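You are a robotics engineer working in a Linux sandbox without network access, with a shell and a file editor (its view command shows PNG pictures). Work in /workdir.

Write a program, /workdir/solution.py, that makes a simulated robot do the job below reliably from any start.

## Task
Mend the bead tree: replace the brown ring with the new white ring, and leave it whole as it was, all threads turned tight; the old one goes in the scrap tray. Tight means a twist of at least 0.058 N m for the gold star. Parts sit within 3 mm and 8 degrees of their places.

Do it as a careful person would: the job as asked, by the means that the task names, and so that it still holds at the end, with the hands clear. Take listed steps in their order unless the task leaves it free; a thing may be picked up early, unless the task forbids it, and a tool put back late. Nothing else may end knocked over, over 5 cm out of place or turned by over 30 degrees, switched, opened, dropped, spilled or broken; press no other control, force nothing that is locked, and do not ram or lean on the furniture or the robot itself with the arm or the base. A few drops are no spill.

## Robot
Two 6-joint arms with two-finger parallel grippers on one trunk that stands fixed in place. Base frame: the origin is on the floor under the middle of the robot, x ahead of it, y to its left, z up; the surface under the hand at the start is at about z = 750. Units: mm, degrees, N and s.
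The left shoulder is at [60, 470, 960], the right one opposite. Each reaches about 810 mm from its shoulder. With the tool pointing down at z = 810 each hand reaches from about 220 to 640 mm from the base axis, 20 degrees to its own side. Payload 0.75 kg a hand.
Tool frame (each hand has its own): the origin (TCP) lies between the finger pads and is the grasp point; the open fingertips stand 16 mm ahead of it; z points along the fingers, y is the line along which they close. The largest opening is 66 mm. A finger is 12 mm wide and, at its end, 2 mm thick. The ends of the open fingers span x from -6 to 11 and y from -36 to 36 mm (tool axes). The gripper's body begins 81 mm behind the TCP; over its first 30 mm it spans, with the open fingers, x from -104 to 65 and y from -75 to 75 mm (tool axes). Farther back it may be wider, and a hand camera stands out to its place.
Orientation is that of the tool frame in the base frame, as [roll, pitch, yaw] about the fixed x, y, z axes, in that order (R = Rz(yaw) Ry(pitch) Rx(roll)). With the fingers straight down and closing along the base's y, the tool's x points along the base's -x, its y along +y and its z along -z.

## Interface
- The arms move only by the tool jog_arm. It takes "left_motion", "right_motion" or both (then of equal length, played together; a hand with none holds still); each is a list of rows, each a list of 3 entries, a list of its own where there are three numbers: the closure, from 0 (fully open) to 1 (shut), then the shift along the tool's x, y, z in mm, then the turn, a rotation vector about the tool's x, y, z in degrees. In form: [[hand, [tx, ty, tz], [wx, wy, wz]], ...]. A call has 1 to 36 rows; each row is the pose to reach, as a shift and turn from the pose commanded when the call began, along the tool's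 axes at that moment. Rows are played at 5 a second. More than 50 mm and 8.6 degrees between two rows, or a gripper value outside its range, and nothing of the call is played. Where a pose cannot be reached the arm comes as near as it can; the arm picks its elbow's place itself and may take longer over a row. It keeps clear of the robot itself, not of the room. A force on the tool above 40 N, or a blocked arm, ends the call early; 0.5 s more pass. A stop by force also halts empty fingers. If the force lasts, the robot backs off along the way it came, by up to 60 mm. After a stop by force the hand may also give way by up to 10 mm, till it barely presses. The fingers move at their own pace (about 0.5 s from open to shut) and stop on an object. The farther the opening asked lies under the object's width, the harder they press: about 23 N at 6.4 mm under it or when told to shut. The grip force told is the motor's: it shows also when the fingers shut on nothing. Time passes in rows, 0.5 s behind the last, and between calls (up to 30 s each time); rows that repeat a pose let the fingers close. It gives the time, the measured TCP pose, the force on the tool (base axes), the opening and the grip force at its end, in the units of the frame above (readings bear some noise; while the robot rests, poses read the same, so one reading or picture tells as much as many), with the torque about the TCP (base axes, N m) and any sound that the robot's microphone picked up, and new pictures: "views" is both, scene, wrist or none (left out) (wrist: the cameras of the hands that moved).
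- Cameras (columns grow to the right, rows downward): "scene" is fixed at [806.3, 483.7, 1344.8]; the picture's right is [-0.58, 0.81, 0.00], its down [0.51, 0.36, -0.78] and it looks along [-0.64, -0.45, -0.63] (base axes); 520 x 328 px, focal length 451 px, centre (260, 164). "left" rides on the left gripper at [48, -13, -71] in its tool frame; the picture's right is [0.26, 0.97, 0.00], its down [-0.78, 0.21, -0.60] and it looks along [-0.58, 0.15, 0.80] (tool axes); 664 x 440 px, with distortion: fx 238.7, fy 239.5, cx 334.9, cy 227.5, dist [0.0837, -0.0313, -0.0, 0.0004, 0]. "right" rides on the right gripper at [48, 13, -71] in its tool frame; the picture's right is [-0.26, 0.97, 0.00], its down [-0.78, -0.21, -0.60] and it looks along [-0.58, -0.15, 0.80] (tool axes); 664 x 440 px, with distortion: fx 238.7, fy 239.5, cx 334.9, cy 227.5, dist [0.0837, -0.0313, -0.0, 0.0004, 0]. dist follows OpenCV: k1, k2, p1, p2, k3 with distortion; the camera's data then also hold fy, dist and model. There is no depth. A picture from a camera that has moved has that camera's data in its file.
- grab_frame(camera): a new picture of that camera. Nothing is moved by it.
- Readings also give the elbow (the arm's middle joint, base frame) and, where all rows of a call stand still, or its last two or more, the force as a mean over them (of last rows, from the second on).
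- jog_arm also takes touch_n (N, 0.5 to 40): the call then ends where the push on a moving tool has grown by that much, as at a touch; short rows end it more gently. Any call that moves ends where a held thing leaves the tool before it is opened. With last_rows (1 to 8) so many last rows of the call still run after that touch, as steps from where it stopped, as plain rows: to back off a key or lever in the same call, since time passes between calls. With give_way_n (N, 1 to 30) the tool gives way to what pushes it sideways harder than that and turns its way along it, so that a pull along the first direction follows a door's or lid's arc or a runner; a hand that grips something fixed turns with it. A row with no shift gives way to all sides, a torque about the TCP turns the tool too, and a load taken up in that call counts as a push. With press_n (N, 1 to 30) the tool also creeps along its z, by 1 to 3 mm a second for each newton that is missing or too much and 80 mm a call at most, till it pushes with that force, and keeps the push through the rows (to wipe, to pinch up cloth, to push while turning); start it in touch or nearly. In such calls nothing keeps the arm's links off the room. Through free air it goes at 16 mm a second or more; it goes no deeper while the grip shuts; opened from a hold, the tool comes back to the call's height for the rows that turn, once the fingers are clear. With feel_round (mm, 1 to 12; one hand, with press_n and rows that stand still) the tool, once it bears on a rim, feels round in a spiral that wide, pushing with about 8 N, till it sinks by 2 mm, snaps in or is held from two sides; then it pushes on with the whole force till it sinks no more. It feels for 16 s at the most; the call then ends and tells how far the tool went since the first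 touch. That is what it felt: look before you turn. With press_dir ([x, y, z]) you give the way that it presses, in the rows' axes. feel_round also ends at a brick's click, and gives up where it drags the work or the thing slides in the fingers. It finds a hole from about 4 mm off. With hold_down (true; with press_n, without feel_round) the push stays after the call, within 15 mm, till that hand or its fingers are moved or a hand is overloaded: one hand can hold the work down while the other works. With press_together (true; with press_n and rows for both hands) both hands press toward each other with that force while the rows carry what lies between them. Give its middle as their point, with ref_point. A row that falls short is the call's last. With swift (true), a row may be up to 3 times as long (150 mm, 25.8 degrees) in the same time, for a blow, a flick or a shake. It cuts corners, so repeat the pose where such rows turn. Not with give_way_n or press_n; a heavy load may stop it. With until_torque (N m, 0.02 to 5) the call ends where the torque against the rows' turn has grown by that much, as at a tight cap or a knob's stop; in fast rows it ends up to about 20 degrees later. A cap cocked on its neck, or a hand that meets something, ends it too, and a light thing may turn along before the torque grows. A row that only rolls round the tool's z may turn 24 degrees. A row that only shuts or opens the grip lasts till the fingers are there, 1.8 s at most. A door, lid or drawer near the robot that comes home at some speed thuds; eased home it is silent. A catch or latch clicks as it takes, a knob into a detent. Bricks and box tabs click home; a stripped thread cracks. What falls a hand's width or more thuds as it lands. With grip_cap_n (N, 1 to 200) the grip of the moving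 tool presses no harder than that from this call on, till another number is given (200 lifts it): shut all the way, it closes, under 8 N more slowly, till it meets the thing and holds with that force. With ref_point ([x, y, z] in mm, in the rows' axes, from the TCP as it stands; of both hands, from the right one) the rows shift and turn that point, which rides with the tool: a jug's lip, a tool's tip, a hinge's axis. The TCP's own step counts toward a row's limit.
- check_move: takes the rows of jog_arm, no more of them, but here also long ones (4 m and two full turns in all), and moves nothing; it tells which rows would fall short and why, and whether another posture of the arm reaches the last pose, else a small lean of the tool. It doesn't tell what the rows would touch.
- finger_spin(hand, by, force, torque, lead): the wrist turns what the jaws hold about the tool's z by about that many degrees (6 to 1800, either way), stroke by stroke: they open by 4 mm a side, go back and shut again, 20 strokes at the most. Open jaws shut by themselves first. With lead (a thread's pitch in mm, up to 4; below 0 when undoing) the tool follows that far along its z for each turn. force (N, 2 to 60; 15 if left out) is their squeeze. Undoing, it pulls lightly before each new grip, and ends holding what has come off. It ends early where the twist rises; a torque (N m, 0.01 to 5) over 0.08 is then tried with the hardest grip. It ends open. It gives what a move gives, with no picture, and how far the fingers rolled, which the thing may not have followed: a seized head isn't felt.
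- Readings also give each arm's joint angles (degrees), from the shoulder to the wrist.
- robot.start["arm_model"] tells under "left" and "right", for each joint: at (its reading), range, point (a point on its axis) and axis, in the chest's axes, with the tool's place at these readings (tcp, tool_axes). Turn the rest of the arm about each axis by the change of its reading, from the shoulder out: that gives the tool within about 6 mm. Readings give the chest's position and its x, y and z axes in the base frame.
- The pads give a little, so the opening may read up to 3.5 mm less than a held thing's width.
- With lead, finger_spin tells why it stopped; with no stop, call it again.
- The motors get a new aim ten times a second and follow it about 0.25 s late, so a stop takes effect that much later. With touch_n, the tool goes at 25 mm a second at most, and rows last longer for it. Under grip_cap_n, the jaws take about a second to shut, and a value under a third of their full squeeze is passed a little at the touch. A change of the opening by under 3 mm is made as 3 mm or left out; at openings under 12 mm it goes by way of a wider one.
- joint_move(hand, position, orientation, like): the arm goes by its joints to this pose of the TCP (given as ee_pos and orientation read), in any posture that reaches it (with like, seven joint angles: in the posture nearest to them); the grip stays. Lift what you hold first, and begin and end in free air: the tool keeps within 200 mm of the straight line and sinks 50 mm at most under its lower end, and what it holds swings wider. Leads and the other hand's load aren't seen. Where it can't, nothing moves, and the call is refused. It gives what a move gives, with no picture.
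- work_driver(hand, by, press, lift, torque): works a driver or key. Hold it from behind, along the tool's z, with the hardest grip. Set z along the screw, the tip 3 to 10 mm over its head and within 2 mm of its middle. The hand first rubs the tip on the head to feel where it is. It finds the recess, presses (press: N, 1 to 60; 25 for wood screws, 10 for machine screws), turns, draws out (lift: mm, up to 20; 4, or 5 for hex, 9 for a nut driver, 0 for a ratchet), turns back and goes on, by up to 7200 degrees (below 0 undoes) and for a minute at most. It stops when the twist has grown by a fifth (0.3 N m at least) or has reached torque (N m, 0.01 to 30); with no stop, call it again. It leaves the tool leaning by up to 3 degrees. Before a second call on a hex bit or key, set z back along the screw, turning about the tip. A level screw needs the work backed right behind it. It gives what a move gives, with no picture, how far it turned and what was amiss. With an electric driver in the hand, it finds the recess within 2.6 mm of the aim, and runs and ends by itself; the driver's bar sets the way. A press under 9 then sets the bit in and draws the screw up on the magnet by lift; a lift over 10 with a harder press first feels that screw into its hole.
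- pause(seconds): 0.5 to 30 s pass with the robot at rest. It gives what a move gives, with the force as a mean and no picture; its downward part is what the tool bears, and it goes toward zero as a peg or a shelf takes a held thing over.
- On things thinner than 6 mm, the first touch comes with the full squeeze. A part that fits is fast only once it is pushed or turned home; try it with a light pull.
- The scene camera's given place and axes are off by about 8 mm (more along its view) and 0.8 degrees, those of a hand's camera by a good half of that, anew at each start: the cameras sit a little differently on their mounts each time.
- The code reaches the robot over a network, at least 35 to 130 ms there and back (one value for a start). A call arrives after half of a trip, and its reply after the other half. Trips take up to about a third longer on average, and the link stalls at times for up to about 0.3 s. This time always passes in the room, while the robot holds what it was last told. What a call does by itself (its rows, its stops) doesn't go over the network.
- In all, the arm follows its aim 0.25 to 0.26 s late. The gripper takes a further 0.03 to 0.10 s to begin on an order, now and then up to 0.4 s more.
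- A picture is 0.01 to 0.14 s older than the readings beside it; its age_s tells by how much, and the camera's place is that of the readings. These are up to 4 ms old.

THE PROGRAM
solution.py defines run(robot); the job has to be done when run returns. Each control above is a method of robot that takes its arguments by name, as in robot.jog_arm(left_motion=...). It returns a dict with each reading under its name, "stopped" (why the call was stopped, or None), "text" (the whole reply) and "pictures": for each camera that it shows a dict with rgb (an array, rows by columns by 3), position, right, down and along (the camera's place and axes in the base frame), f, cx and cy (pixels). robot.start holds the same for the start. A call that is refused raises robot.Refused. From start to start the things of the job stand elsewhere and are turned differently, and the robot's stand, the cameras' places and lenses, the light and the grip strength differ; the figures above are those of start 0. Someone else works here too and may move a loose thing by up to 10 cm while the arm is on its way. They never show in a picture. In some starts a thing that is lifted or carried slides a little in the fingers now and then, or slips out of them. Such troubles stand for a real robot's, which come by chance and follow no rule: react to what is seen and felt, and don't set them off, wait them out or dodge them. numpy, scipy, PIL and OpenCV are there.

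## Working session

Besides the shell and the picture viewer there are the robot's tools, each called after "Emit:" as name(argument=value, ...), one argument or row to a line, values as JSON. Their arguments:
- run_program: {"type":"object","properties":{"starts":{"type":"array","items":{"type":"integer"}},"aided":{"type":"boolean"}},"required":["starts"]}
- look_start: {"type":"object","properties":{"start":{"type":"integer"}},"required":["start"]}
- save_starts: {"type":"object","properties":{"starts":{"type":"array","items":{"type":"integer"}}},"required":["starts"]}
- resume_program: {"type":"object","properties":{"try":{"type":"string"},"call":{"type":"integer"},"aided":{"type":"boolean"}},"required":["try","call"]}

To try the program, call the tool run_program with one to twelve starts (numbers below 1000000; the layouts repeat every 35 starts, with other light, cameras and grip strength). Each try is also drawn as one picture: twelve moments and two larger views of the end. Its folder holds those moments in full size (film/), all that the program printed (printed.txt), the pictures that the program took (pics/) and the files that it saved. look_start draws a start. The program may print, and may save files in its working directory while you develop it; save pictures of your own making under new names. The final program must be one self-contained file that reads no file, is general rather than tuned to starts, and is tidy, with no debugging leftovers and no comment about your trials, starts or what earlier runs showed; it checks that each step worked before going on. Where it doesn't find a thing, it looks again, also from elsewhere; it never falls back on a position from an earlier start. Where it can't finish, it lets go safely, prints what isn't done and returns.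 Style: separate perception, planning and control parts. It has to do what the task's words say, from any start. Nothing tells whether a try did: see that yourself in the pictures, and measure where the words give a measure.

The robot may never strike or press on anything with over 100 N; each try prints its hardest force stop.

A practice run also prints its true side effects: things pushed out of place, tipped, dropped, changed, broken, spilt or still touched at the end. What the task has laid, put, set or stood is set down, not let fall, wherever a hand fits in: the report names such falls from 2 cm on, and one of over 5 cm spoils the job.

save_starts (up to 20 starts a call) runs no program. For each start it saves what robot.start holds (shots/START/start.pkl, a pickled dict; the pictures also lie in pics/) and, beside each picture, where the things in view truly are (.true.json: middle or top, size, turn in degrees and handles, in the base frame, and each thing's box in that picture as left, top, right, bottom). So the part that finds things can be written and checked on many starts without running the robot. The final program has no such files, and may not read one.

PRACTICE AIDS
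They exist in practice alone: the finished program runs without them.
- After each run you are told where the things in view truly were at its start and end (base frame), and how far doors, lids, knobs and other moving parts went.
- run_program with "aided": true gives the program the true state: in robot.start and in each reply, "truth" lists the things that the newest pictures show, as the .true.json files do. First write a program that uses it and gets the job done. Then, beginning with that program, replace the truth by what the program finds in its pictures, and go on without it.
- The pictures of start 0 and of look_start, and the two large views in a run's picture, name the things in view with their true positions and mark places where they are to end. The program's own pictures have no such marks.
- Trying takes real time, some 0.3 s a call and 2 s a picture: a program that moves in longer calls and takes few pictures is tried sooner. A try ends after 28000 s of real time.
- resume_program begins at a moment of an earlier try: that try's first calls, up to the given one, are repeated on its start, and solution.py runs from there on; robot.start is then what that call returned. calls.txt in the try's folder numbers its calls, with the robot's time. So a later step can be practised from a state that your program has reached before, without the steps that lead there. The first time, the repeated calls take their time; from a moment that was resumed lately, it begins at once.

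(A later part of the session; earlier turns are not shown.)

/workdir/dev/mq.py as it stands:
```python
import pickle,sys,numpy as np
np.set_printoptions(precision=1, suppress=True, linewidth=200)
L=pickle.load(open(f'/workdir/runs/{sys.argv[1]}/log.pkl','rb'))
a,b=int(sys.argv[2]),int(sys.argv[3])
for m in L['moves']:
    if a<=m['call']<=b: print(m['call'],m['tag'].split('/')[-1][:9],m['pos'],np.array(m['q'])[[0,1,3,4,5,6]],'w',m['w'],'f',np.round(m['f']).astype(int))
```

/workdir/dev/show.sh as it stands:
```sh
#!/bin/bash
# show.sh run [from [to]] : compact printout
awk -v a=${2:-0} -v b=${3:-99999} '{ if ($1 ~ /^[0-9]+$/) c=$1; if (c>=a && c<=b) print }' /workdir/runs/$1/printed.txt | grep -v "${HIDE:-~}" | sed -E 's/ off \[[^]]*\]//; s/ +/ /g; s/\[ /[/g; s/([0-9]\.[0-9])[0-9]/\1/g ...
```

Emit:
run_program(
  starts=[15,23,34,9,2,11,0,4],
  aided=true,
)

```text
start 15: the program ran to its end; ended at 1340 s after 874 calls; force stops 0; side effects: tree foot was pushed out of place; picture: runs/031_start15/film.png
truly, at the start (base frame, mm): large green bead ring middle [440.0, 20.0, 788.0], turned -90.0 degrees; white ring middle [371.0, 129.0, 754.0], turned 152.0 degrees; red bead ring middle [440.0, 20.0, 806.0], turned -90.0 degrees; blue bead ring middle [440.0, 20.0, 815.0], turned -90.0 degrees; small green bead ring middle [440.0, 20.0, 824.0], turned -90.0 degrees; gold star middle [440.0, 20.0, 845.0], turned -90.0 degrees; brown ring middle [440.0, 20.0, 797.0], turned -90.0 degrees; scrap tray top [360.0, -130.0, 754.0], turned -90.0 degrees; scrap tray middle [360.0, -130.0, 760.0], turned -90.0 degrees; black marble plinth middle [440.0, 20.0, 793.0], turned -90.0 degrees; bead spoon middle [535.0, -70.0, 757.0], turned -85.0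 degrees; tare key middle [544.0, 259.0, 768.0], slid to -0.0 (shut 0.0, open 2.0); big-eye needle middle [684.0, -117.0, 860.0], turned -120.0 degrees; bead sorting dish middle [570.0, 70.0, 763.0], turned -90.0 degrees; zip bag with fine gold chain middle [589.0, -308.0, 751.0], turned -90.0 degrees; steel weighing cup middle [610.0, 175.0, 770.0], turned -90.0 degrees
truly, at the end (base frame, mm): large green bead ring middle [455.0, 84.0, 788.0], turned -93.0 degrees; white ring middle [455.0, 84.0, 797.0], turned 147.0 degrees; red bead ring middle [456.0, 84.0, 806.0], turned -94.0 degrees; blue bead ring middle [456.0, 84.0, 815.0], turned -94.0 degrees; small green bead ring middle [456.0, 84.0, 824.0], turned -94.0 degrees; gold star middle [372.0, 167.0, 766.0], turned -1.0 degrees; brown ring middle [362.0, -131.0, 758.0], turned -93.0 degrees; scrap tray top [360.0, -131.0, 754.0], turned -90.0 degrees; yellow polishing cloth middle [373.0, 558.0, 751.0], its own corners [[280.0, 647.0, 751.0], [284.0, 470.0, 752.0], [461.0, 472.0, 753.0], [457.0, 649.0, 751.0]], 100% lying open; navy gift box lid middle [560.0, -485.0, 777.0], turned -90.0 degrees; tare key middle [544.0, 259.0, 768.0], slid to -0.0 (shut 0.0, open 2.0); scrap tray middle [360.0, -131.0, 760.0], turned -90.0 degrees; navy gift box middle [560.0, -485.0, 765.0], turned -90.0 degrees; zip bag with fine gold chain middle [589.0, -308.0, 751.0], turned -90.0 degrees; gram scale middle [598.0, 300.0, 761.0], turned -90.0 degrees; zip bag with fine gold chain mouth middle [633.0, -306.0, 751.0], turned to -0.0 degrees (shut -60.0, open 60.0)
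truly, parts that move: tare key slides from 0 (shut) to 2 (open) mm: -0 at the start, -0 to -0 on the way, -0 at the end; zip bag with fine gold chain mouth turns from -60 (shut) to 60 (open) degrees: -0 at the start, -0 to -0 on the way, -0 at the end
the fingers
Giving up: it went wrong too often. Not done: screwing the gold star on tight, sliding the tree back.
 855 1307  recover
 859 1314  spot [372.   160.   751.83]
 859 1314  set_down
 862 1320     ~ fit_held gold star 0.87 [374.48 157.82 788.74] [-2.18  0.32] 
 862 1320   lay
 868 1328    lowered False felt [ 1.12 -0.01]
 868 1328    release [372.46 159.71 755.07] table 751.8 gold st [374, 166, 767] y-1 t4
 872 1334      ~ fit_loose gold star 0.91 [371.17 160.7  755.07] [-2.67 -1.85]

start 23: the program ran to its end; ended at 494 s after 299 calls; force stops 0; side effects: none; picture: runs/031_start23/film.png
truly, at the start (base frame, mm): large green bead ring middle [440.0, 20.0, 788.0], turned -90.0 degrees; white ring middle [444.0, 116.0, 754.0], turned -24.0 degrees; red bead ring middle [440.0, 20.0, 806.0], turned -90.0 degrees; blue bead ring middle [440.0, 20.0, 815.0], turned -90.0 degrees; small green bead ring middle [440.0, 20.0, 824.0], turned -90.0 degrees; gold star middle [440.0, 20.0, 845.0], turned -90.0 degrees; brown ring middle [440.0, 20.0, 797.0], turned -90.0 degrees; scrap tray top [360.0, -130.0, 754.0], turned -90.0 degrees; scrap tray middle [360.0, -130.0, 760.0], turned -90.0 degrees; black marble plinth middle [440.0, 20.0, 793.0], turned -90.0 degrees; tare key middle [544.0, 259.0, 768.0], slid to -0.0 (shut 0.0, open 2.0); bead sorting dish middle [570.0, 70.0, 763.0], turned -90.0 degrees; bead spoon middle [535.0, -70.0, 757.0], turned -85.0 degrees; steel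 weighing cup middle [610.0, 175.0, 770.0], turned -90.0 degrees; gram scale middle [598.0, 300.0, 761.0], turned -90.0 degrees; big-eye needle middle [684.0, -117.0, 860.0], turned -120.0 degrees
truly, at the end (base frame, mm): large green bead ring middle [441.0, 22.0, 788.0], turned -89.0 degrees; white ring middle [444.0, 116.0, 754.0], turned -24.0 degrees; red bead ring middle [440.0, 22.0, 806.0], turned -89.0 degrees; blue bead ring middle [440.0, 22.0, 815.0], turned -89.0 degrees; small green bead ring middle [440.0, 22.0, 824.0], turned -89.0 degrees; gold star middle [464.0, -20.0, 773.0], turned -105.0 degrees; brown ring middle [441.0, 22.0, 797.0], turned -89.0 degrees; scrap tray top [360.0, -130.0, 754.0], turned -90.0 degrees; navy gift box lid middle [560.0, -485.0, 777.0], turned -90.0 degrees; tare key middle [544.0, 259.0, 768.0], slid to -0.0 (shut 0.0, open 2.0); scrap tray middle [360.0, -130.0, 760.0], turned -90.0 degrees; navy gift box middle [560.0, -485.0, 765.0], turned -90.0 degrees; zip bag with fine gold chain middle [589.0, -308.0, 751.0], turned -90.0 degrees; gram scale middle [598.0, 300.0, 761.0], turned -90.0 degrees; zip bag with fine gold chain mouth middle [633.0, -306.0, 751.0], turned to -0.0 degrees (shut -60.0, open 60.0); steel weighing cup middle [610.0, 175.0, 770.0], turned -90.0 degrees
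truly, parts that move: tare key slides from 0 (shut) to 2 (open) mm: -0 at the start, -0 to -0 on the way, -0 at the end; zip bag with fine gold chain mouth turns from -60 (shut) to 60 (open) degrees: -0 at the start, -0 to -0 on the way, -0 at the end
.8 0.5 0.7 0.8 0.6 0.1
 287  475     ~track [443.47  28.44 785.82] 
Trying again: the fingers missed the gold star
Giving up: it went wrong too often. Not done: taking off the gold star, taking off the small green ring, taking off the blue ring, taking off the red ring, putting the brown ring in the scrap tray, putting on the white ring, putting on the red ring, putting on the blue ring, putting on the small green ring, screwing the gold star on tight, sliding the tree back.
 295  485  recover

start 34: the program ran to its end; ended at 54 s after 45 calls; force stops 0; side effects: none; picture: runs/031_start34/film.png
truly, at the start (base frame, mm): large green bead ring middle [440.0, -30.0, 788.0], turned -90.0 degrees; white ring middle [416.0, 88.0, 754.0], turned 37.0 degrees; red bead ring middle [440.0, -30.0, 806.0], turned -90.0 degrees; blue bead ring middle [440.0, -30.0, 815.0], turned -90.0 degrees; small green bead ring middle [440.0, -30.0, 824.0], turned -90.0 degrees; gold star middle [440.0, -30.0, 845.0], turned -90.0 degrees; brown ring middle [440.0, -30.0, 797.0], turned -90.0 degrees; scrap tray top [360.0, -180.0, 754.0], turned -90.0 degrees; black marble plinth middle [440.0, -30.0, 793.0], turned -90.0 degrees; tare key middle [544.0, 209.0, 768.0], slid to -0.0 (shut 0.0, open 2.0); bead sorting dish middle [570.0, 20.0, 763.0], turned -90.0 degrees; steel weighing cup middle [610.0, 125.0, 770.0], turned -90.0 degrees; scrap tray middle [360.0, -180.0, 760.0], turned -90.0 degrees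; bead spoon middle [535.0, -120.0, 757.0], turned -85.0 degrees; gram scale middle [598.0, 250.0, 761.0], turned -90.0 degrees; big-eye needle middle [684.0, -167.0, 860.0], turned -120.0 degrees
truly, at the end (base frame, mm): large green bead ring middle [440.0, -30.0, 788.0], turned -90.0 degrees; white ring middle [416.0, 88.0, 754.0], turned 37.0 degrees; red bead ring middle [440.0, -30.0, 806.0], turned -90.0 degrees; blue bead ring middle [440.0, -30.0, 815.0], turned -90.0 degrees; small green bead ring middle [440.0, -30.0, 824.0], turned -90.0 degrees; gold star middle [440.0, -30.0, 845.0], turned -90.0 degrees; brown ring middle [440.0, -30.0, 797.0], turned -90.0 degrees; scrap tray top [360.0, -180.0, 754.0], turned -90.0 degrees; black marble plinth middle [440.0, -30.0, 793.0], turned -90.0 degrees; bead sorting dish middle [570.0, 20.0, 763.0], turned -90.0 degrees; bead spoon middle [535.0, -120.0, 757.0], turned -85.0 degrees; scrap tray middle [360.0, -180.0, 760.0], turned -90.0 degrees; steel weighing cup middle [610.0, 125.0, 770.0], turned -90.0 degrees; tare key middle [544.0, 209.0, 768.0], slid to -0.0 (shut 0.0, open 2.0); big-eye needle middle [684.0, -167.0, 860.0], turned -120.0 degrees; zip bag with silver chain middle [647.0, -223.0, 752.0], turned -90.0 degrees
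truly, parts that move: tare key slides from 0 (shut) to 2 (open) mm: -0 at the start, -0 to -0 on the way, -0 at the end
row can; nothing moved
  29   53  recover
Trying again: row 1 steps farther than a row can; nothing moved
  29   53  recover
Trying again: row 1 steps farther than a row can; nothing moved
  29   53  recover
Trying again: row 1 steps farther than a row can; nothing moved
  29   53  recover
Trying again: row 1 steps farther than a row can; nothing moved
  29   53  recover
Trying again: row 1 steps farther than a row can; nothing moved
The hand could not be cleared away: it went wrong too often.

start 9: the program ran to its end; ended at 1273 s after 779 calls; force stops 0; side effects: none; picture: runs/031_start9/film.png
truly, at the start (base frame, mm): large green bead ring middle [440.0, 20.0, 788.0], turned -90.0 degrees; white ring middle [354.0, 195.0, 754.0], turned -108.0 degrees; red bead ring middle [440.0, 20.0, 806.0], turned -90.0 degrees; blue bead ring middle [440.0, 20.0, 815.0], turned -90.0 degrees; small green bead ring middle [440.0, 20.0, 824.0], turned -90.0 degrees; gold star middle [440.0, 20.0, 845.0], turned -90.0 degrees; brown ring middle [440.0, 20.0, 797.0], turned -90.0 degrees; scrap tray top [343.0, 24.0, 754.0], turned 79.0 degrees; scrap tray middle [343.0, 24.0, 760.0], turned 79.0 degrees; black marble plinth middle [440.0, 20.0, 793.0], turned -90.0 degrees; bead spoon middle [535.0, -70.0, 757.0], turned -85.0 degrees; tare key middle [544.0, 259.0, 768.0], slid to -0.0 (shut 0.0, open 2.0); bead sorting dish middle [570.0, 70.0, 763.0], turned -90.0 degrees; big-eye needle middle [684.0, -117.0, 860.0], turned -120.0 degrees; steel weighing cup middle [610.0, 175.0, 770.0], turned -90.0 degrees; pearl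 stringing needle middle [692.0, -111.0, 831.0], turned -120.0 degrees
truly, at the end (base frame, mm): large green bead ring middle [436.0, 39.0, 788.0], turned -89.0 degrees; white ring middle [435.0, 39.0, 797.0], turned -90.0 degrees; red bead ring middle [435.0, 39.0, 806.0], turned -92.0 degrees; blue bead ring middle [435.0, 39.0, 815.0], turned -92.0 degrees; small green bead ring middle [436.0, 40.0, 824.0], turned -99.0 degrees; gold star middle [436.0, 40.0, 845.0], turned -36.0 degrees; brown ring middle [342.0, 24.0, 758.0], turned -101.0 degrees; scrap tray top [343.0, 24.0, 754.0], turned 79.0 degrees; yellow polishing cloth middle [373.0, 558.0, 751.0], its own corners [[280.0, 647.0, 751.0], [284.0, 470.0, 752.0], [461.0, 472.0, 753.0], [457.0, 649.0, 751.0]], 100% lying open; navy gift box lid middle [560.0, -485.0, 777.0], turned -90.0 degrees; navy gift box middle [560.0, -485.0, 765.0], turned -90.0 degrees; display board middle [550.0, 500.0, 750.0], turned -86.0 degrees; zip bag with fine gold chain middle [589.0, -308.0, 751.0], turned -90.0 degrees; gram scale middle [598.0, 300.0, 761.0], turned -90.0 degrees; zip bag with fine gold chain mouth middle [633.0, -306.0, 751.0], turned to -0.0 degrees (shut -60.0, open 60.0); empty bead pot lid middle [690.0, 440.0, 805.0], turned -90.0 degrees
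truly, parts that move: tare key slides from 0 (shut) to 2 (open) mm: -0 at the start, -0 to -0 on the way, -0 at the end; zip bag with fine gold chain mouth turns from -60 (shut) to 60 (open) degrees: -0 at the start, -0 to -0 on the way, -0 at the end
34  35.17 783.31] lean [-5.32 -0.05 -0.03] off [ 0.39  0.41  0.   -0.73  0.03  0.14  0.16  0.06  0.21  0.25 -0.29 -0.05] black m [436, 40, 793] y-89 t0
 773 1261  slide_tree
 775 1263       ~ survey  0.73 [437.66  35.49 783.4 ] [-0.25  0.17] 0.8 0.7 0.7 0.8 0.8 0.7
 775 1263    ~survey True [437.19  35.8  783.33] lean [-5.4   0.24 -0.02] off [ 0.24  0.36 -0.09 -0.73  0.05  0.08  0.09  0.04  0.1   0.22 -0.14  0.01] black m [436, 40, 793] y-89 t0
 777 1268   plinth heading -20
 777 1268  recover

start 2: the program ran to its end; ended at 1256 s after 748 calls; force stops 0; side effects: none; picture: runs/031_start2/film.png
truly, at the start (base frame, mm): large green bead ring middle [440.0, 20.0, 788.0], turned -90.0 degrees; white ring middle [366.0, 3.0, 754.0], turned 121.0 degrees; red bead ring middle [440.0, 20.0, 806.0], turned -90.0 degrees; blue bead ring middle [440.0, 20.0, 815.0], turned -90.0 degrees; small green bead ring middle [440.0, 20.0, 824.0], turned -90.0 degrees; gold star middle [440.0, 20.0, 845.0], turned -90.0 degrees; brown ring middle [440.0, 20.0, 797.0], turned -90.0 degrees; scrap tray top [360.0, -130.0, 754.0], turned -90.0 degrees; scrap tray middle [360.0, -130.0, 760.0], turned -90.0 degrees; bead spoon middle [535.0, -70.0, 757.0], turned -85.0 degrees; black marble plinth middle [440.0, 20.0, 793.0], turned -90.0 degrees; big-eye needle middle [684.0, -117.0, 860.0], turned -120.0 degrees; zip bag with fine gold chain middle [589.0, -308.0, 751.0], turned -90.0 degrees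; pearl stringing needle middle [692.0, -111.0, 831.0], turned -120.0 degrees; zip bag with silver chain middle [647.0, -173.0, 752.0], turned -90.0 degrees; big zip bag with gold chain middle [650.0, -242.0, 759.0], turned -90.0 degrees
truly, at the end (base frame, mm): large green bead ring middle [432.0, 30.0, 788.0], turned -87.0 degrees; white ring middle [432.0, 30.0, 797.0], turned 122.0 degrees; red bead ring middle [432.0, 30.0, 806.0], turned -86.0 degrees; blue bead ring middle [432.0, 30.0, 815.0], turned -88.0 degrees; small green bead ring middle [432.0, 30.0, 824.0], turned -91.0 degrees; gold star middle [432.0, 30.0, 845.0], turned -53.0 degrees; brown ring middle [358.0, -129.0, 758.0], turned -82.0 degrees; scrap tray top [359.0, -126.0, 754.0], turned -90.0 degrees; navy gift box lid middle [560.0, -485.0, 777.0], turned -90.0 degrees; scrap tray middle [359.0, -126.0, 760.0], turned -90.0 degrees; navy gift box middle [560.0, -485.0, 765.0], turned -90.0 degrees; display board middle [550.0, 500.0, 750.0], turned -86.0 degrees; zip bag with fine gold chain middle [589.0, -308.0, 751.0], turned -90.0 degrees; gram scale middle [598.0, 300.0, 761.0], turned -90.0 degrees; zip bag with fine gold chain mouth middle [633.0, -306.0, 751.0], turned to -0.0 degrees (shut -60.0, open 60.0); empty bead pot lid middle [690.0, 440.0, 805.0], turned -90.0 degrees
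truly, parts that move: tare key slides from 0 (shut) to 2 (open) mm: -0 at the start, -0 to -0 on the way, -0 at the end; zip bag with fine gold chain mouth turns from -60 (shut) to 60 (open) degrees: -0 at the start, -0 to -0 on the way, -0 at the end
8   ~track [420.55  79.2  788.93] 
 736 1232       ~ track  0.60 [421.18  79.54 789.24] [ 0. -0.] 0.7 0.3 0.6 0.8 0.8 0.6
 736 1232    ~track [421.18  79.54 789.24] 
 740 1241   lowered False felt [1.27 1.03]
 745 1249      ~ survey  0.70 [432.15  35.79 788.31] [0.72 0.23] 0.7 0.5 0.6 0.9 0.7 0.7
 745 1249   ~survey True [433.46  36.2  788.64] lean [ 4.29 -1.17 -0.  ] off [ 0.1   0.3   0.25 -0.31 -0.46  0.37 -0.16 -0.   -0.22  0.12  0.17 -0.17] black m [432, 30, 793] y-87 t0
 745 1249  recover

start 11: the program ran to its end; ended at 1173 s after 691 calls; force stops 0; side effects: tree foot was pushed out of place; picture: runs/031_start11/film.png
truly, at the start (base frame, mm): large green bead ring middle [540.0, 120.0, 788.0], turned -90.0 degrees; white ring middle [484.0, 328.0, 754.0], turned 60.0 degrees; red bead ring middle [540.0, 120.0, 806.0], turned -90.0 degrees; blue bead ring middle [540.0, 120.0, 815.0], turned -90.0 degrees; small green bead ring middle [540.0, 120.0, 824.0], turned -90.0 degrees; gold star middle [540.0, 120.0, 845.0], turned -90.0 degrees; brown ring middle [540.0, 120.0, 797.0], turned -90.0 degrees; scrap tray top [460.0, -30.0, 754.0], turned -90.0 degrees; scrap tray middle [460.0, -30.0, 760.0], turned -90.0 degrees; black marble plinth middle [540.0, 120.0, 793.0], turned -90.0 degrees; bead spoon middle [635.0, 30.0, 757.0], turned -85.0 degrees; zip bag with fine gold chain middle [689.0, -208.0, 751.0], turned -90.0 degrees
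truly, at the end (base frame, mm): large green bead ring middle [513.0, 182.0, 788.0], turned -91.0 degrees; white ring middle [513.0, 182.0, 797.0], turned 59.0 degrees; red bead ring middle [513.0, 182.0, 806.0], turned -93.0 degrees; blue bead ring middle [513.0, 182.0, 815.0], turned -92.0 degrees; small green bead ring middle [513.0, 181.0, 824.0], turned -91.0 degrees; gold star middle [406.0, 271.0, 755.0], turned 74.0 degrees; brown ring middle [459.0, -34.0, 758.0], turned -96.0 degrees; scrap tray top [460.0, -30.0, 754.0], turned -90.0 degrees; black marble plinth middle [513.0, 181.0, 793.0], turned -90.0 degrees; navy gift box lid middle [660.0, -385.0, 777.0], turned -90.0 degrees; yellow polishing cloth middle [473.0, 658.0, 751.0], its own corners [[380.0, 747.0, 751.0], [384.0, 569.0, 752.0], [561.0, 572.0, 753.0], [557.0, 749.0, 751.0]], 100% lying open; navy gift box middle [660.0, -385.0, 765.0], turned -90.0 degrees
truly, parts that move: tare key slides from 0 (shut) to 2 (open) mm: -0 at the start, -0 to -0 on the way, -0 at the end; zip bag with fine gold chain mouth turns from -60 (shut) to 60 (open) degrees: -0 at the start, -0 to -0 on the way, -0 at the end
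old star 0.25 [454.23 -35.67 746.13] [-2.5   5.51] 
 684 1158      ~ fit_loose gold star 0.25 [462.43 575.4  746.15] [-0.28  0.22] 
 684 1158      ~ fit_loose gold star 0.39 [396.8  582.01 746.15] [-2.81  1.26] 
 684 1158   lift_from_table:gold star
 688 1166      ~ fit_loose gold star 0.35 [402.7  275.39 746.15] [-7.38  1.2 ] 
Trying again: the gold star is not where it was
Giving up: it went wrong too often. Not done: screwing the gold star on tight, sliding the tree back.
 688 1166  recover

start 0: the program ran to its end; ended at 1174 s after 704 calls; force stops 0; side effects: none; picture: runs/031_start0/film.png
truly, at the start (base frame, mm): large green bead ring middle [490.0, 170.0, 788.0], turned -90.0 degrees; white ring middle [407.0, 318.0, 754.0], turned 30.0 degrees; red bead ring middle [490.0, 170.0, 806.0], turned -90.0 degrees; blue bead ring middle [490.0, 170.0, 815.0], turned -90.0 degrees; small green bead ring middle [490.0, 170.0, 824.0], turned -90.0 degrees; gold star middle [490.0, 170.0, 845.0], turned -90.0 degrees; brown ring middle [490.0, 170.0, 797.0], turned -90.0 degrees; scrap tray top [402.0, 128.0, 754.0], turned -95.0 degrees; scrap tray middle [402.0, 128.0, 760.0], turned -95.0 degrees; black marble plinth middle [490.0, 170.0, 793.0], turned -90.0 degrees; bead spoon middle [585.0, 80.0, 757.0], turned -85.0 degrees; tare key middle [594.0, 409.0, 768.0], slid to -0.0 (shut 0.0, open 2.0); bead sorting dish middle [620.0, 220.0, 763.0], turned -90.0 degrees; zip bag with fine gold chain middle [639.0, -158.0, 751.0], turned -90.0 degrees; steel weighing cup middle [660.0, 325.0, 770.0], turned -90.0 degrees; big-eye needle middle [734.0, 33.0, 860.0], turned -120.0 degrees
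truly, at the end (base frame, mm): large green bead ring middle [480.0, 181.0, 788.0], turned -91.0 degrees; white ring middle [480.0, 181.0, 797.0], turned 20.0 degrees; red bead ring middle [480.0, 181.0, 806.0], turned -92.0 degrees; blue bead ring middle [480.0, 181.0, 815.0], turned -92.0 degrees; small green bead ring middle [480.0, 181.0, 824.0], turned -90.0 degrees; gold star middle [480.0, 181.0, 845.0], turned -50.0 degrees; brown ring middle [402.0, 128.0, 758.0], turned -91.0 degrees; scrap tray top [403.0, 127.0, 754.0], turned -95.0 degrees; black marble plinth middle [480.0, 181.0, 793.0], turned -91.0 degrees; scrap tray middle [403.0, 127.0, 760.0], turned -95.0 degrees; navy gift box lid middle [610.0, -335.0, 777.0], turned -90.0 degrees; navy gift box middle [610.0, -335.0, 765.0], turned -90.0 degrees; gram scale middle [648.0, 450.0, 761.0], turned -90.0 degrees; bead sorting dish middle [620.0, 220.0, 763.0], turned -90.0 degrees
truly, parts that move: tare key slides from 0 (shut) to 2 (open) mm: -0 at the start, -0 to -0 on the way, -0 at the end
mmanded pose is now the measured one q [ 33.  38.   0.  71.   2.  73. 163.] F [4.0, -3.3, 2.7]
 696 1157   turned 90 True z 40.6 hd -1 q6 163 gold st [480, 180, 845] y-49 t0 | black m [480, 180, 793] y-90 t0
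 701 1168      ~ survey  0.75 [479.39 185.86 784.35] [1.16 0.34] 0.8 0.7 0.6 0.8 0.8 0.8
 701 1168   ~survey True [481.45 186.47 784.68] lean [ 2.96 -2.89  0.02] off [ 0.32 -0.06 -0.83 -0.16  0.34  0.03  0.24 -0.06  0.29  0.04 -0.13  0.07] black m [480, 181, 793] y-91 t0
 701 1168  recover

start 4: the program ran to its end; ended at 1227 s after 706 calls; force stops 0; side effects: none; picture: runs/031_start4/film.png
truly, at the start (base frame, mm): large green bead ring middle [390.0, 120.0, 788.0], turned -90.0 degrees; white ring middle [314.0, 98.0, 754.0], turned 72.0 degrees; red bead ring middle [390.0, 120.0, 806.0], turned -90.0 degrees; blue bead ring middle [390.0, 120.0, 815.0], turned -90.0 degrees; small green bead ring middle [390.0, 120.0, 824.0], turned -90.0 degrees; gold star middle [390.0, 120.0, 845.0], turned -90.0 degrees; brown ring middle [390.0, 120.0, 797.0], turned -90.0 degrees; scrap tray top [310.0, -30.0, 754.0], turned -90.0 degrees; scrap tray middle [310.0, -30.0, 760.0], turned -90.0 degrees; tare key middle [494.0, 359.0, 768.0], slid to -0.0 (shut 0.0, open 2.0); steel weighing cup middle [560.0, 275.0, 770.0], turned -90.0 degrees; gram scale middle [548.0, 400.0, 761.0], turned -90.0 degrees; black marble plinth middle [390.0, 120.0, 793.0], turned -90.0 degrees; bead sorting dish middle [520.0, 170.0, 763.0], turned -90.0 degrees; bead spoon middle [485.0, 30.0, 757.0], turned -85.0 degrees; white pearl pot lid middle [700.0, 360.0, 805.0], turned -90.0 degrees
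truly, at the end (base frame, mm): large green bead ring middle [380.0, 137.0, 788.0], turned -90.0 degrees; white ring middle [380.0, 137.0, 797.0], turned 72.0 degrees; red bead ring middle [380.0, 137.0, 806.0], turned -94.0 degrees; blue bead ring middle [380.0, 137.0, 815.0], turned -90.0 degrees; small green bead ring middle [380.0, 137.0, 824.0], turned -89.0 degrees; gold star middle [380.0, 137.0, 845.0], turned -38.0 degrees; brown ring middle [308.0, -29.0, 758.0], turned -90.0 degrees; scrap tray top [310.0, -30.0, 754.0], turned -90.0 degrees; tare key middle [494.0, 359.0, 768.0], slid to -0.0 (shut 0.0, open 2.0); navy gift box lid middle [510.0, -385.0, 777.0], turned -90.0 degrees; navy gift box middle [510.0, -385.0, 765.0], turned -90.0 degrees; gram scale middle [548.0, 400.0, 761.0], turned -90.0 degrees; black marble plinth middle [380.0, 137.0, 793.0], turned -89.0 degrees; steel weighing cup middle [560.0, 275.0, 770.0], turned -90.0 degrees; yellow polishing cloth middle [323.0, 658.0, 751.0], its own corners [[230.0, 747.0, 751.0], [234.0, 570.0, 752.0], [411.0, 572.0, 753.0], [407.0, 749.0, 751.0]], 100% lying open; bead sorting dish middle [520.0, 170.0, 763.0], turned -90.0 degrees
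truly, parts that move: tare key slides from 0 (shut) to 2 (open) mm: -0 at the start, -0 to -0 on the way, -0 at the end
; the commanded pose is now the measured one q [47. 29.  0. 88. -2. 64.  6.] F [1.1, 0.0, 0.8]
 699 1213   turned 90 True z 40.6 hd -3 q6 6 gold st [380, 137, 845] y-38 t0 | black m [380, 137, 793] y-89 t0
 704 1222      ~ survey  0.71 [382.01 133.73 782.88] [-0.44 -0.31] 0.7 0.6 0.7 0.8 0.8 0.7
 704 1222   ~survey True [381.21 133.16 782.76] lean [-2.08  0.46 -0.01] off [ 0.48 -0.2  -0.52 -0.29  0.43 -0.15  0.01 -0.14 -0.11  0.   -0.11  0.28] black m [380, 137, 793] y-89 t0
 704 1222  recover
```

```bash
cd /workdir; for r in runs/031_*; do echo == $r; grep -n -E "Trying|Giving|Traceback|Error|NOTE|could not" $r/printed.txt | cut -c1-130 | head -12; done
```

```text
== runs/031_start0
267:Trying again: the small green ring is not where it was
== runs/031_start11
329:Trying again: stopped in row 5 (left hand): the held thing left the tool; the commanded pose is now the measured one
348:Trying again: the gold star is not where it was
364:Trying again: the gold star is not where it was
380:Trying again: the gold star is not where it was
396:Trying again: the gold star is not where it was
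408:Trying again: the gold star is not where it was
420:Trying again: the gold star is not where it was
436:Trying again: the gold star is not where it was
437:Giving up: it went wrong too often. Not done: screwing the gold star on tight, sliding the tree back.
== runs/031_start15
162:Trying again: the white ring is not where it was
428:Trying again: the gold star has shifted in the fingers
448:Trying again: the gold star has shifted in the fingers
468:Trying again: the gold star has shifted in the fingers
488:Trying again: the gold star has shifted in the fingers
508:Trying again: the gold star has shifted in the fingers
528:Trying again: the gold star has shifted in the fingers
548:Trying again: the gold star has shifted in the fingers
568:Trying again: the gold star has shifted in the fingers
569:Giving up: it went wrong too often. Not done: screwing the gold star on tight, sliding the tree back.
== runs/031_start2
== runs/031_start23
57:Trying again: the fingers missed the gold star
68:Trying again: the fingers missed the gold star
79:Trying again: the fingers missed the gold star
90:Trying again: the fingers missed the gold star
101:Trying again: the fingers missed the gold star
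112:Trying again: the fingers missed the gold star
123:Trying again: the fingers missed the gold star
134:Trying again: the fingers missed the gold star
135:Giving up: it went wrong too often. Not done: taking off the gold star, taking off the small green ring, taking off the blue r
== runs/031_start34
18:Trying again: row 1 steps farther than a row can; nothing moved
20:Trying again: row 1 steps farther than a row can; nothing moved
22:Trying again: row 1 steps farther than a row can; nothing moved
24:Trying again: row 1 steps farther than a row can; nothing moved
26:Trying again: row 1 steps farther than a row can; nothing moved
28:Trying again: row 1 steps farther than a row can; nothing moved
30:Trying again: row 1 steps farther than a row can; nothing moved
32:Trying again: row 1 steps farther than a row can; nothing moved
33:Giving up: it went wrong too often. Not done: drawing the tree into easy reach, taking off the gold star, taking off the small 
35:Trying again: row 1 steps farther than a row can; nothing moved
37:Trying again: row 1 steps farther than a row can; nothing moved
39:Trying again: row 1 steps farther than a row can; nothing moved
== runs/031_start4
326:Trying again: the gold star has shifted in the fingers
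== runs/031_start9
```

```bash
cd /workdir; W=150 dev/show.sh 031_start15 585 680; echo; W=150 dev/show.sh 031_start4 500 620 | grep -v turned
```

```text
 594 956 lowered True felt [0.4 -0.1 ]
 595 958 grip 5.2 [-1.2 0. 34.6] star [402, 205, 767] y-1 t0
 600 968 spot [372. 164. 752.5]
 600 968 set_down
 603 974 lay
 608 981 lowered False felt [1.0 0.1]
 608 981 release [371.6 164.6 755.2] table 752.6 star [374, 172, 767] y-1 t3
 612 987 find_loose:starar
 615 994 lift_from_table:starar
 626 1012 lowered True felt [0.5 0.2]
 627 1013 grip 5.3 [0.0 0. 34.0] star [373, 172, 767] y-1 t0
 629 1016 thread_on
 632 1023 track [453.8 70.0 790.3] rel [1.4 1.1 21.7] held [0.2 -0.3 34.0] [2.1 -0.0]
 634 1026 track [454.5 70.0 791. ] rel [-1.3 -0.9 4.0] held [1.7 -0.3 34.1] [-0.5 -0.0]
 640 1034 track [455.1 70.4 791.5] rel [-0.9 -1.0 3.3] held [1.6 -0.3 34.1] [-0.6 -0.0]
 649 1044 lowered False felt [1.0 0.3]
 650 1045 track [454.7 70.7 790.2] rel [1.0 -0.8 4.0] held [1.6 -0.3 34.1] [-0.9 -0.0]
 653 1049 track [454.6 70.6 790.7] rel [0.1 -0.2 7.4] held [1.7 -0.3 34.1] [-1.2 -0.1]
 655 1052 track [454.8 70.8 790.6] rel [-0.3 0.2 3.9] held [1.7 -0.3 34.1] [-1.1 -0.1]
 663 1062 lowered False felt [1.1 0.4]
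 664 1063 track [455.0 70.8 790.4 ] rel [0.4 -0.7 3.9] held [1.7 -0.3 34.1] [-1.2 -0.1]
 667 1067 track [454.9 70.8 790.9 ] rel [0.1 0.2 6.3] held [1.7 -0.3 34.1] [-1.1 -0.1]
 674 1075 track [454.8 70.9 790.7] rel [0.4 -0.2 3.9] held [1.6 -0.3 34.1] [-1.0 -0.1]
 678 1080 lowered False felt [1.0 0.9]
 679 1081 track [455.2 70.7 790.5] rel [0.0 -0.0 3.9] held [1.7 -0.3 34.1] [-1.1 -0.1]

 501 839 lowered True felt [0.5 -0.0]
 502 840 track [384.5 122.5 784.5] rel [0.2 0.4 -6.9] held [4.2 0.4 15.9] [-2.7 0.6]
 504 843 track [384.2 122.4 784.7] rel [1.0 0.8 -15. ] held [3.9 0.5 16.5 ] [-2.3 0.5]
 509 850 lowered False felt [1.1 0.3]
 510 851 track [384.7 122.0 784.3] rel [0.1 0.1 -15.9] held [4.6 0.3 15.2] [-4.0 1.2]
 510 851 release [384.8 122.2 815.8] table 744.5 small g [384, 126, 825] y-90 t1
 512 854 look_for_astray
 515 858 crown
 517 861 find_loose:starar
 520 867 lift_from_table:starar
 530 885 lowered True felt [0.3 -0.1 ]
 531 887 grip 5.5 [-0.7 0. 33.9 ] star [304, 216, 767] y5 t0
 533 890 thread_on
 536 897 track [385.7 123.0 782.4] rel [0.5 -1.3 20.0] held [-1.2 0.4 33.9 ] [-1.6 0.0]
 538 900 track [385.6 122.3 783.2] rel [0.0 -0.9 5.0] held [-0.5 0.4 33.8] [-2.5 0.0]
 540 903 track [385.4 122.3 783.7] rel [-0.7 -0.2 2.7] held [-0.3 0.4 33.8] [-3.2 0.0]
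 548 913 lowered False felt [1.0 0.4]
 549 914 track [386.4 121.7 783.5 ] rel [-0.5 0.3 -2.6] held [-0.2 0.4 33.8] [-4.1 0.0]
Trying again: the starar has shifted in the fingers
 549 914 recover
 551 917 crown
 553 920 thread_on
 555 923 track [382.3 127.6 783.8] rel [-0.1 0.5 18.7 ] held [-0.4 0.2 33.8] [-3.4 0.1]
 557 926 track [382.2 127.8 784. ] rel [0.4 -0.5 10.8] held [-0.5 0.3 33.8] [-3.2 0.1]
 560 930 track [381.9 127.6 784.4 ] rel [0.5 0.9 3.4] held [-0.4 0.3 33.8] [-3.7 0.1]
 569 941 lowered False felt [1. 0.3]
 570 943 track [382.1 126.7 785.6] rel [-0.1 0.1 -4.4] held [-0.2 0.2 33.8] [-3.8 0.2]
 579 962 pulled, felt [-1.2 -0.8]
 580 963 track [377.4 130.6 790.1] rel [1.1 -0.5 -2.4 ] held [-0.2 0.3 33.8] [-4.0 0.2]
 586 971 lowered False felt [1.4 0.1]
 586 971 lifts False
```

```bash
cd /workdir; W=150 dev/show.sh 031_start34 0 30 | head -12; python3 dev/mq.py 031_start34 22 30; echo; W=150 dev/show.sh 031_start23 0 170 | head -34; echo; W=150 dev/show.sh 031_start11 500 600 | head -24
```

```text
 0 0 prepare
 11 21 mount right [52.1 17. -78.0]
 11 21 find_tree
 17 31 slide_tree
 21 39 plinth heading 76
Trying again: row 1 steps farther than a row can; nothing moved
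 29 53 recover
Trying again: row 1 steps farther than a row can; nothing moved
 29 53 recover
Trying again: row 1 steps farther than a row can; nothing moved
 29 53 recover
Trying again: row 1 steps farther than a row can; nothing moved
22 slide_tre [426.0, -31.0, 895.7] [49.5 48.5 45.1  1.9 84.2 49.3] w 66.1 f [-4 -5  2]
23 slide_tre [426.0, -30.9, 895.5] [49.5 48.5 45.1  1.9 84.2 49.3] w 66.1 f [-4 -5  2]
24 slide_tre [425.1, -31.7, 893.1] [49.5 48.8 45.   1.9 84.4 49.3] w 39.9 f [-13 -16  -2]
25 slide_tre [440.9, -32.4, 875.2] [48.2 51.4 43.6  2.3 82.3 47.8] w 39.9 f [-14 -16  -1]
26 track_tre [441.1, -32.3, 875.3] [48.2 51.4 43.5  2.3 82.2 47.8] w 39.9 f [-14 -15  -1]
27 slide_tre [441.9, -31.7, 864.4] [48.2 52.1 44.3  2.1 80.8 47.8] w 39.9 f [-1 -1  3]
28 take_star [439.8, -33.5, 860.1] [ 48.3  52.3  44.7   2.   81.  -39. ] w 39.9 f [-13 -16  -1]
29 track_tre [439.8, -33.3, 860.2] [ 48.3  52.3  44.7   2.   81.  -39. ] w 39.9 f [-13 -15  -1]

 0 0 prepare
 11 19 mount left [42.1 -11.4 -64.7]
 11 19 find_tree
 17 30 slide_tree
 22 39 plinth heading -74
 22 39 set_aside:starar
 24 42 spot [356. 144. 746.8]
 24 42 unscrew
 39 68 turned -360 False z 40.9 hd -74 q6 169 star [441, 21, 846] y127 t0 | plinth [441, 21, 793] y-90 t0
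 49 84 turned -360 False z 41.3 hd -75 q6 170 star [440, 21, 846] y-57 t0 | plinth [440, 21, 793] y-90 t0
 58 99 turned -360 False z 41.6 hd -74 q6 169 star [440, 21, 846] y123 t0 | plinth [440, 21, 793] y-90 t0
 79 128 turned -360 False z 42.0 hd -74 q6 170 star [440, 21, 847] y-56 t0 | plinth [440, 21, 793] y-90 t0
 88 143 turned -360 False z 42.3 hd -74 q6 170 star [440, 21, 847] y124 t0 | plinth [440, 21, 793] y-90 t0
 98 159 turned -360 False z 42.7 hd -74 q6 170 star [440, 21, 847] y-56 t0 | plinth [440, 21, 793] y-90 t0
 111 179 turned -360 False z 43.0 hd -74 q6 170 star [440, 22, 848] y123 t0 | plinth [440, 22, 793] y-90 t0
 122 197 turned -360 False z 43.4 hd -74 q6 170 star [440, 22, 848] y-57 t0 | plinth [440, 22, 793] y-89 t0
 131 213 turned -360 False z 43.7 hd -74 q6 170 star [440, 22, 849] y124 t0 | plinth [440, 22, 793] y-89 t0
 139 227 turned -360 False z 44.1 hd -74 q6 170 star [440, 22, 849] y-56 t0 | plinth [440, 22, 793] y-89 t0
 147 240 turned -360 False z 44.4 hd -74 q6 169 star [440, 21, 849] y123 t0 | plinth [440, 21, 793] y-89 t0
 158 258 turned -360 False z 44.8 hd -73 q6 170 star [441, 21, 850] y-57 t0 | plinth [440, 21, 793] y-89 t0
Trying again: the fingers missed the starar
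 165 269 recover
 168 274 set_aside:starar
 170 278 spot [356. 152. 747.0]
 170 278 unscrew

 501 840 lowered False felt [1.2 0.2]
 502 842 track [515.0 184.9 785.9] rel [-0.0 0.2 -24.7 ] held [3.7 0.2 13.9 ] [-2.0 0.2]
 502 842 release [514.9 185.2 808.7] table 746.4 blue ri [512, 182, 816] y-91 t0
 504 844 look_for_astray
 507 849 put_on:small green ring
 509 852 find_loose:small green ring
 512 859 lift_from_table:small green ring
 524 878 lowered False felt [1.1 0.2]
 525 879 grip 24.6 [3.6 0. 16.4] small g [550, 380, 755] y-90 t0
 527 883 thread_on
 531 892 track [514.1 185.2 785.0] rel [2.8 -0.3 25.2] held [4.2 0.4 15.2] [-1.4 0.5]
 533 895 track [514.6 185.2 785.2] rel [2.4 0.2 10.6] held [4.1 0.4 15.4] [-1.2 0.1]
 536 899 track [514.8 185.0 785.5] rel [-0.2 -0.1 2.9] held [4.3 0.3 15.0] [-1.8 0.3]
 546 911 lowered True felt [0.5 0.2]
 547 912 track [514.3 184.8 786.0] rel [0.6 0.2 -6.7] held [4.4 0.3 14.8] [-1.5 0.1]
 549 916 track [514.2 185.1 785.7 ] rel [0.8 -0.4 -8.3] held [4.3 0.4 15.1] [-1.1 -0.2 ]
 558 927 lowered False felt [1.1 0.8]
 559 928 track [515.1 185.2 785.7] rel [1.0 -0.6 -17.0] held [4.1 0.4 15.1] [-3.5 -0.0]
 559 928 release [516.2 184.6 816.2] table 746.2 small g [513, 181, 825] y-91 t1
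 561 932 look_for_astray
 564 936 crown
 566 940 find_loose:starar
 569 945 lift_from_table:starar
 584 968 lowered True felt [0.5 0.2]
```

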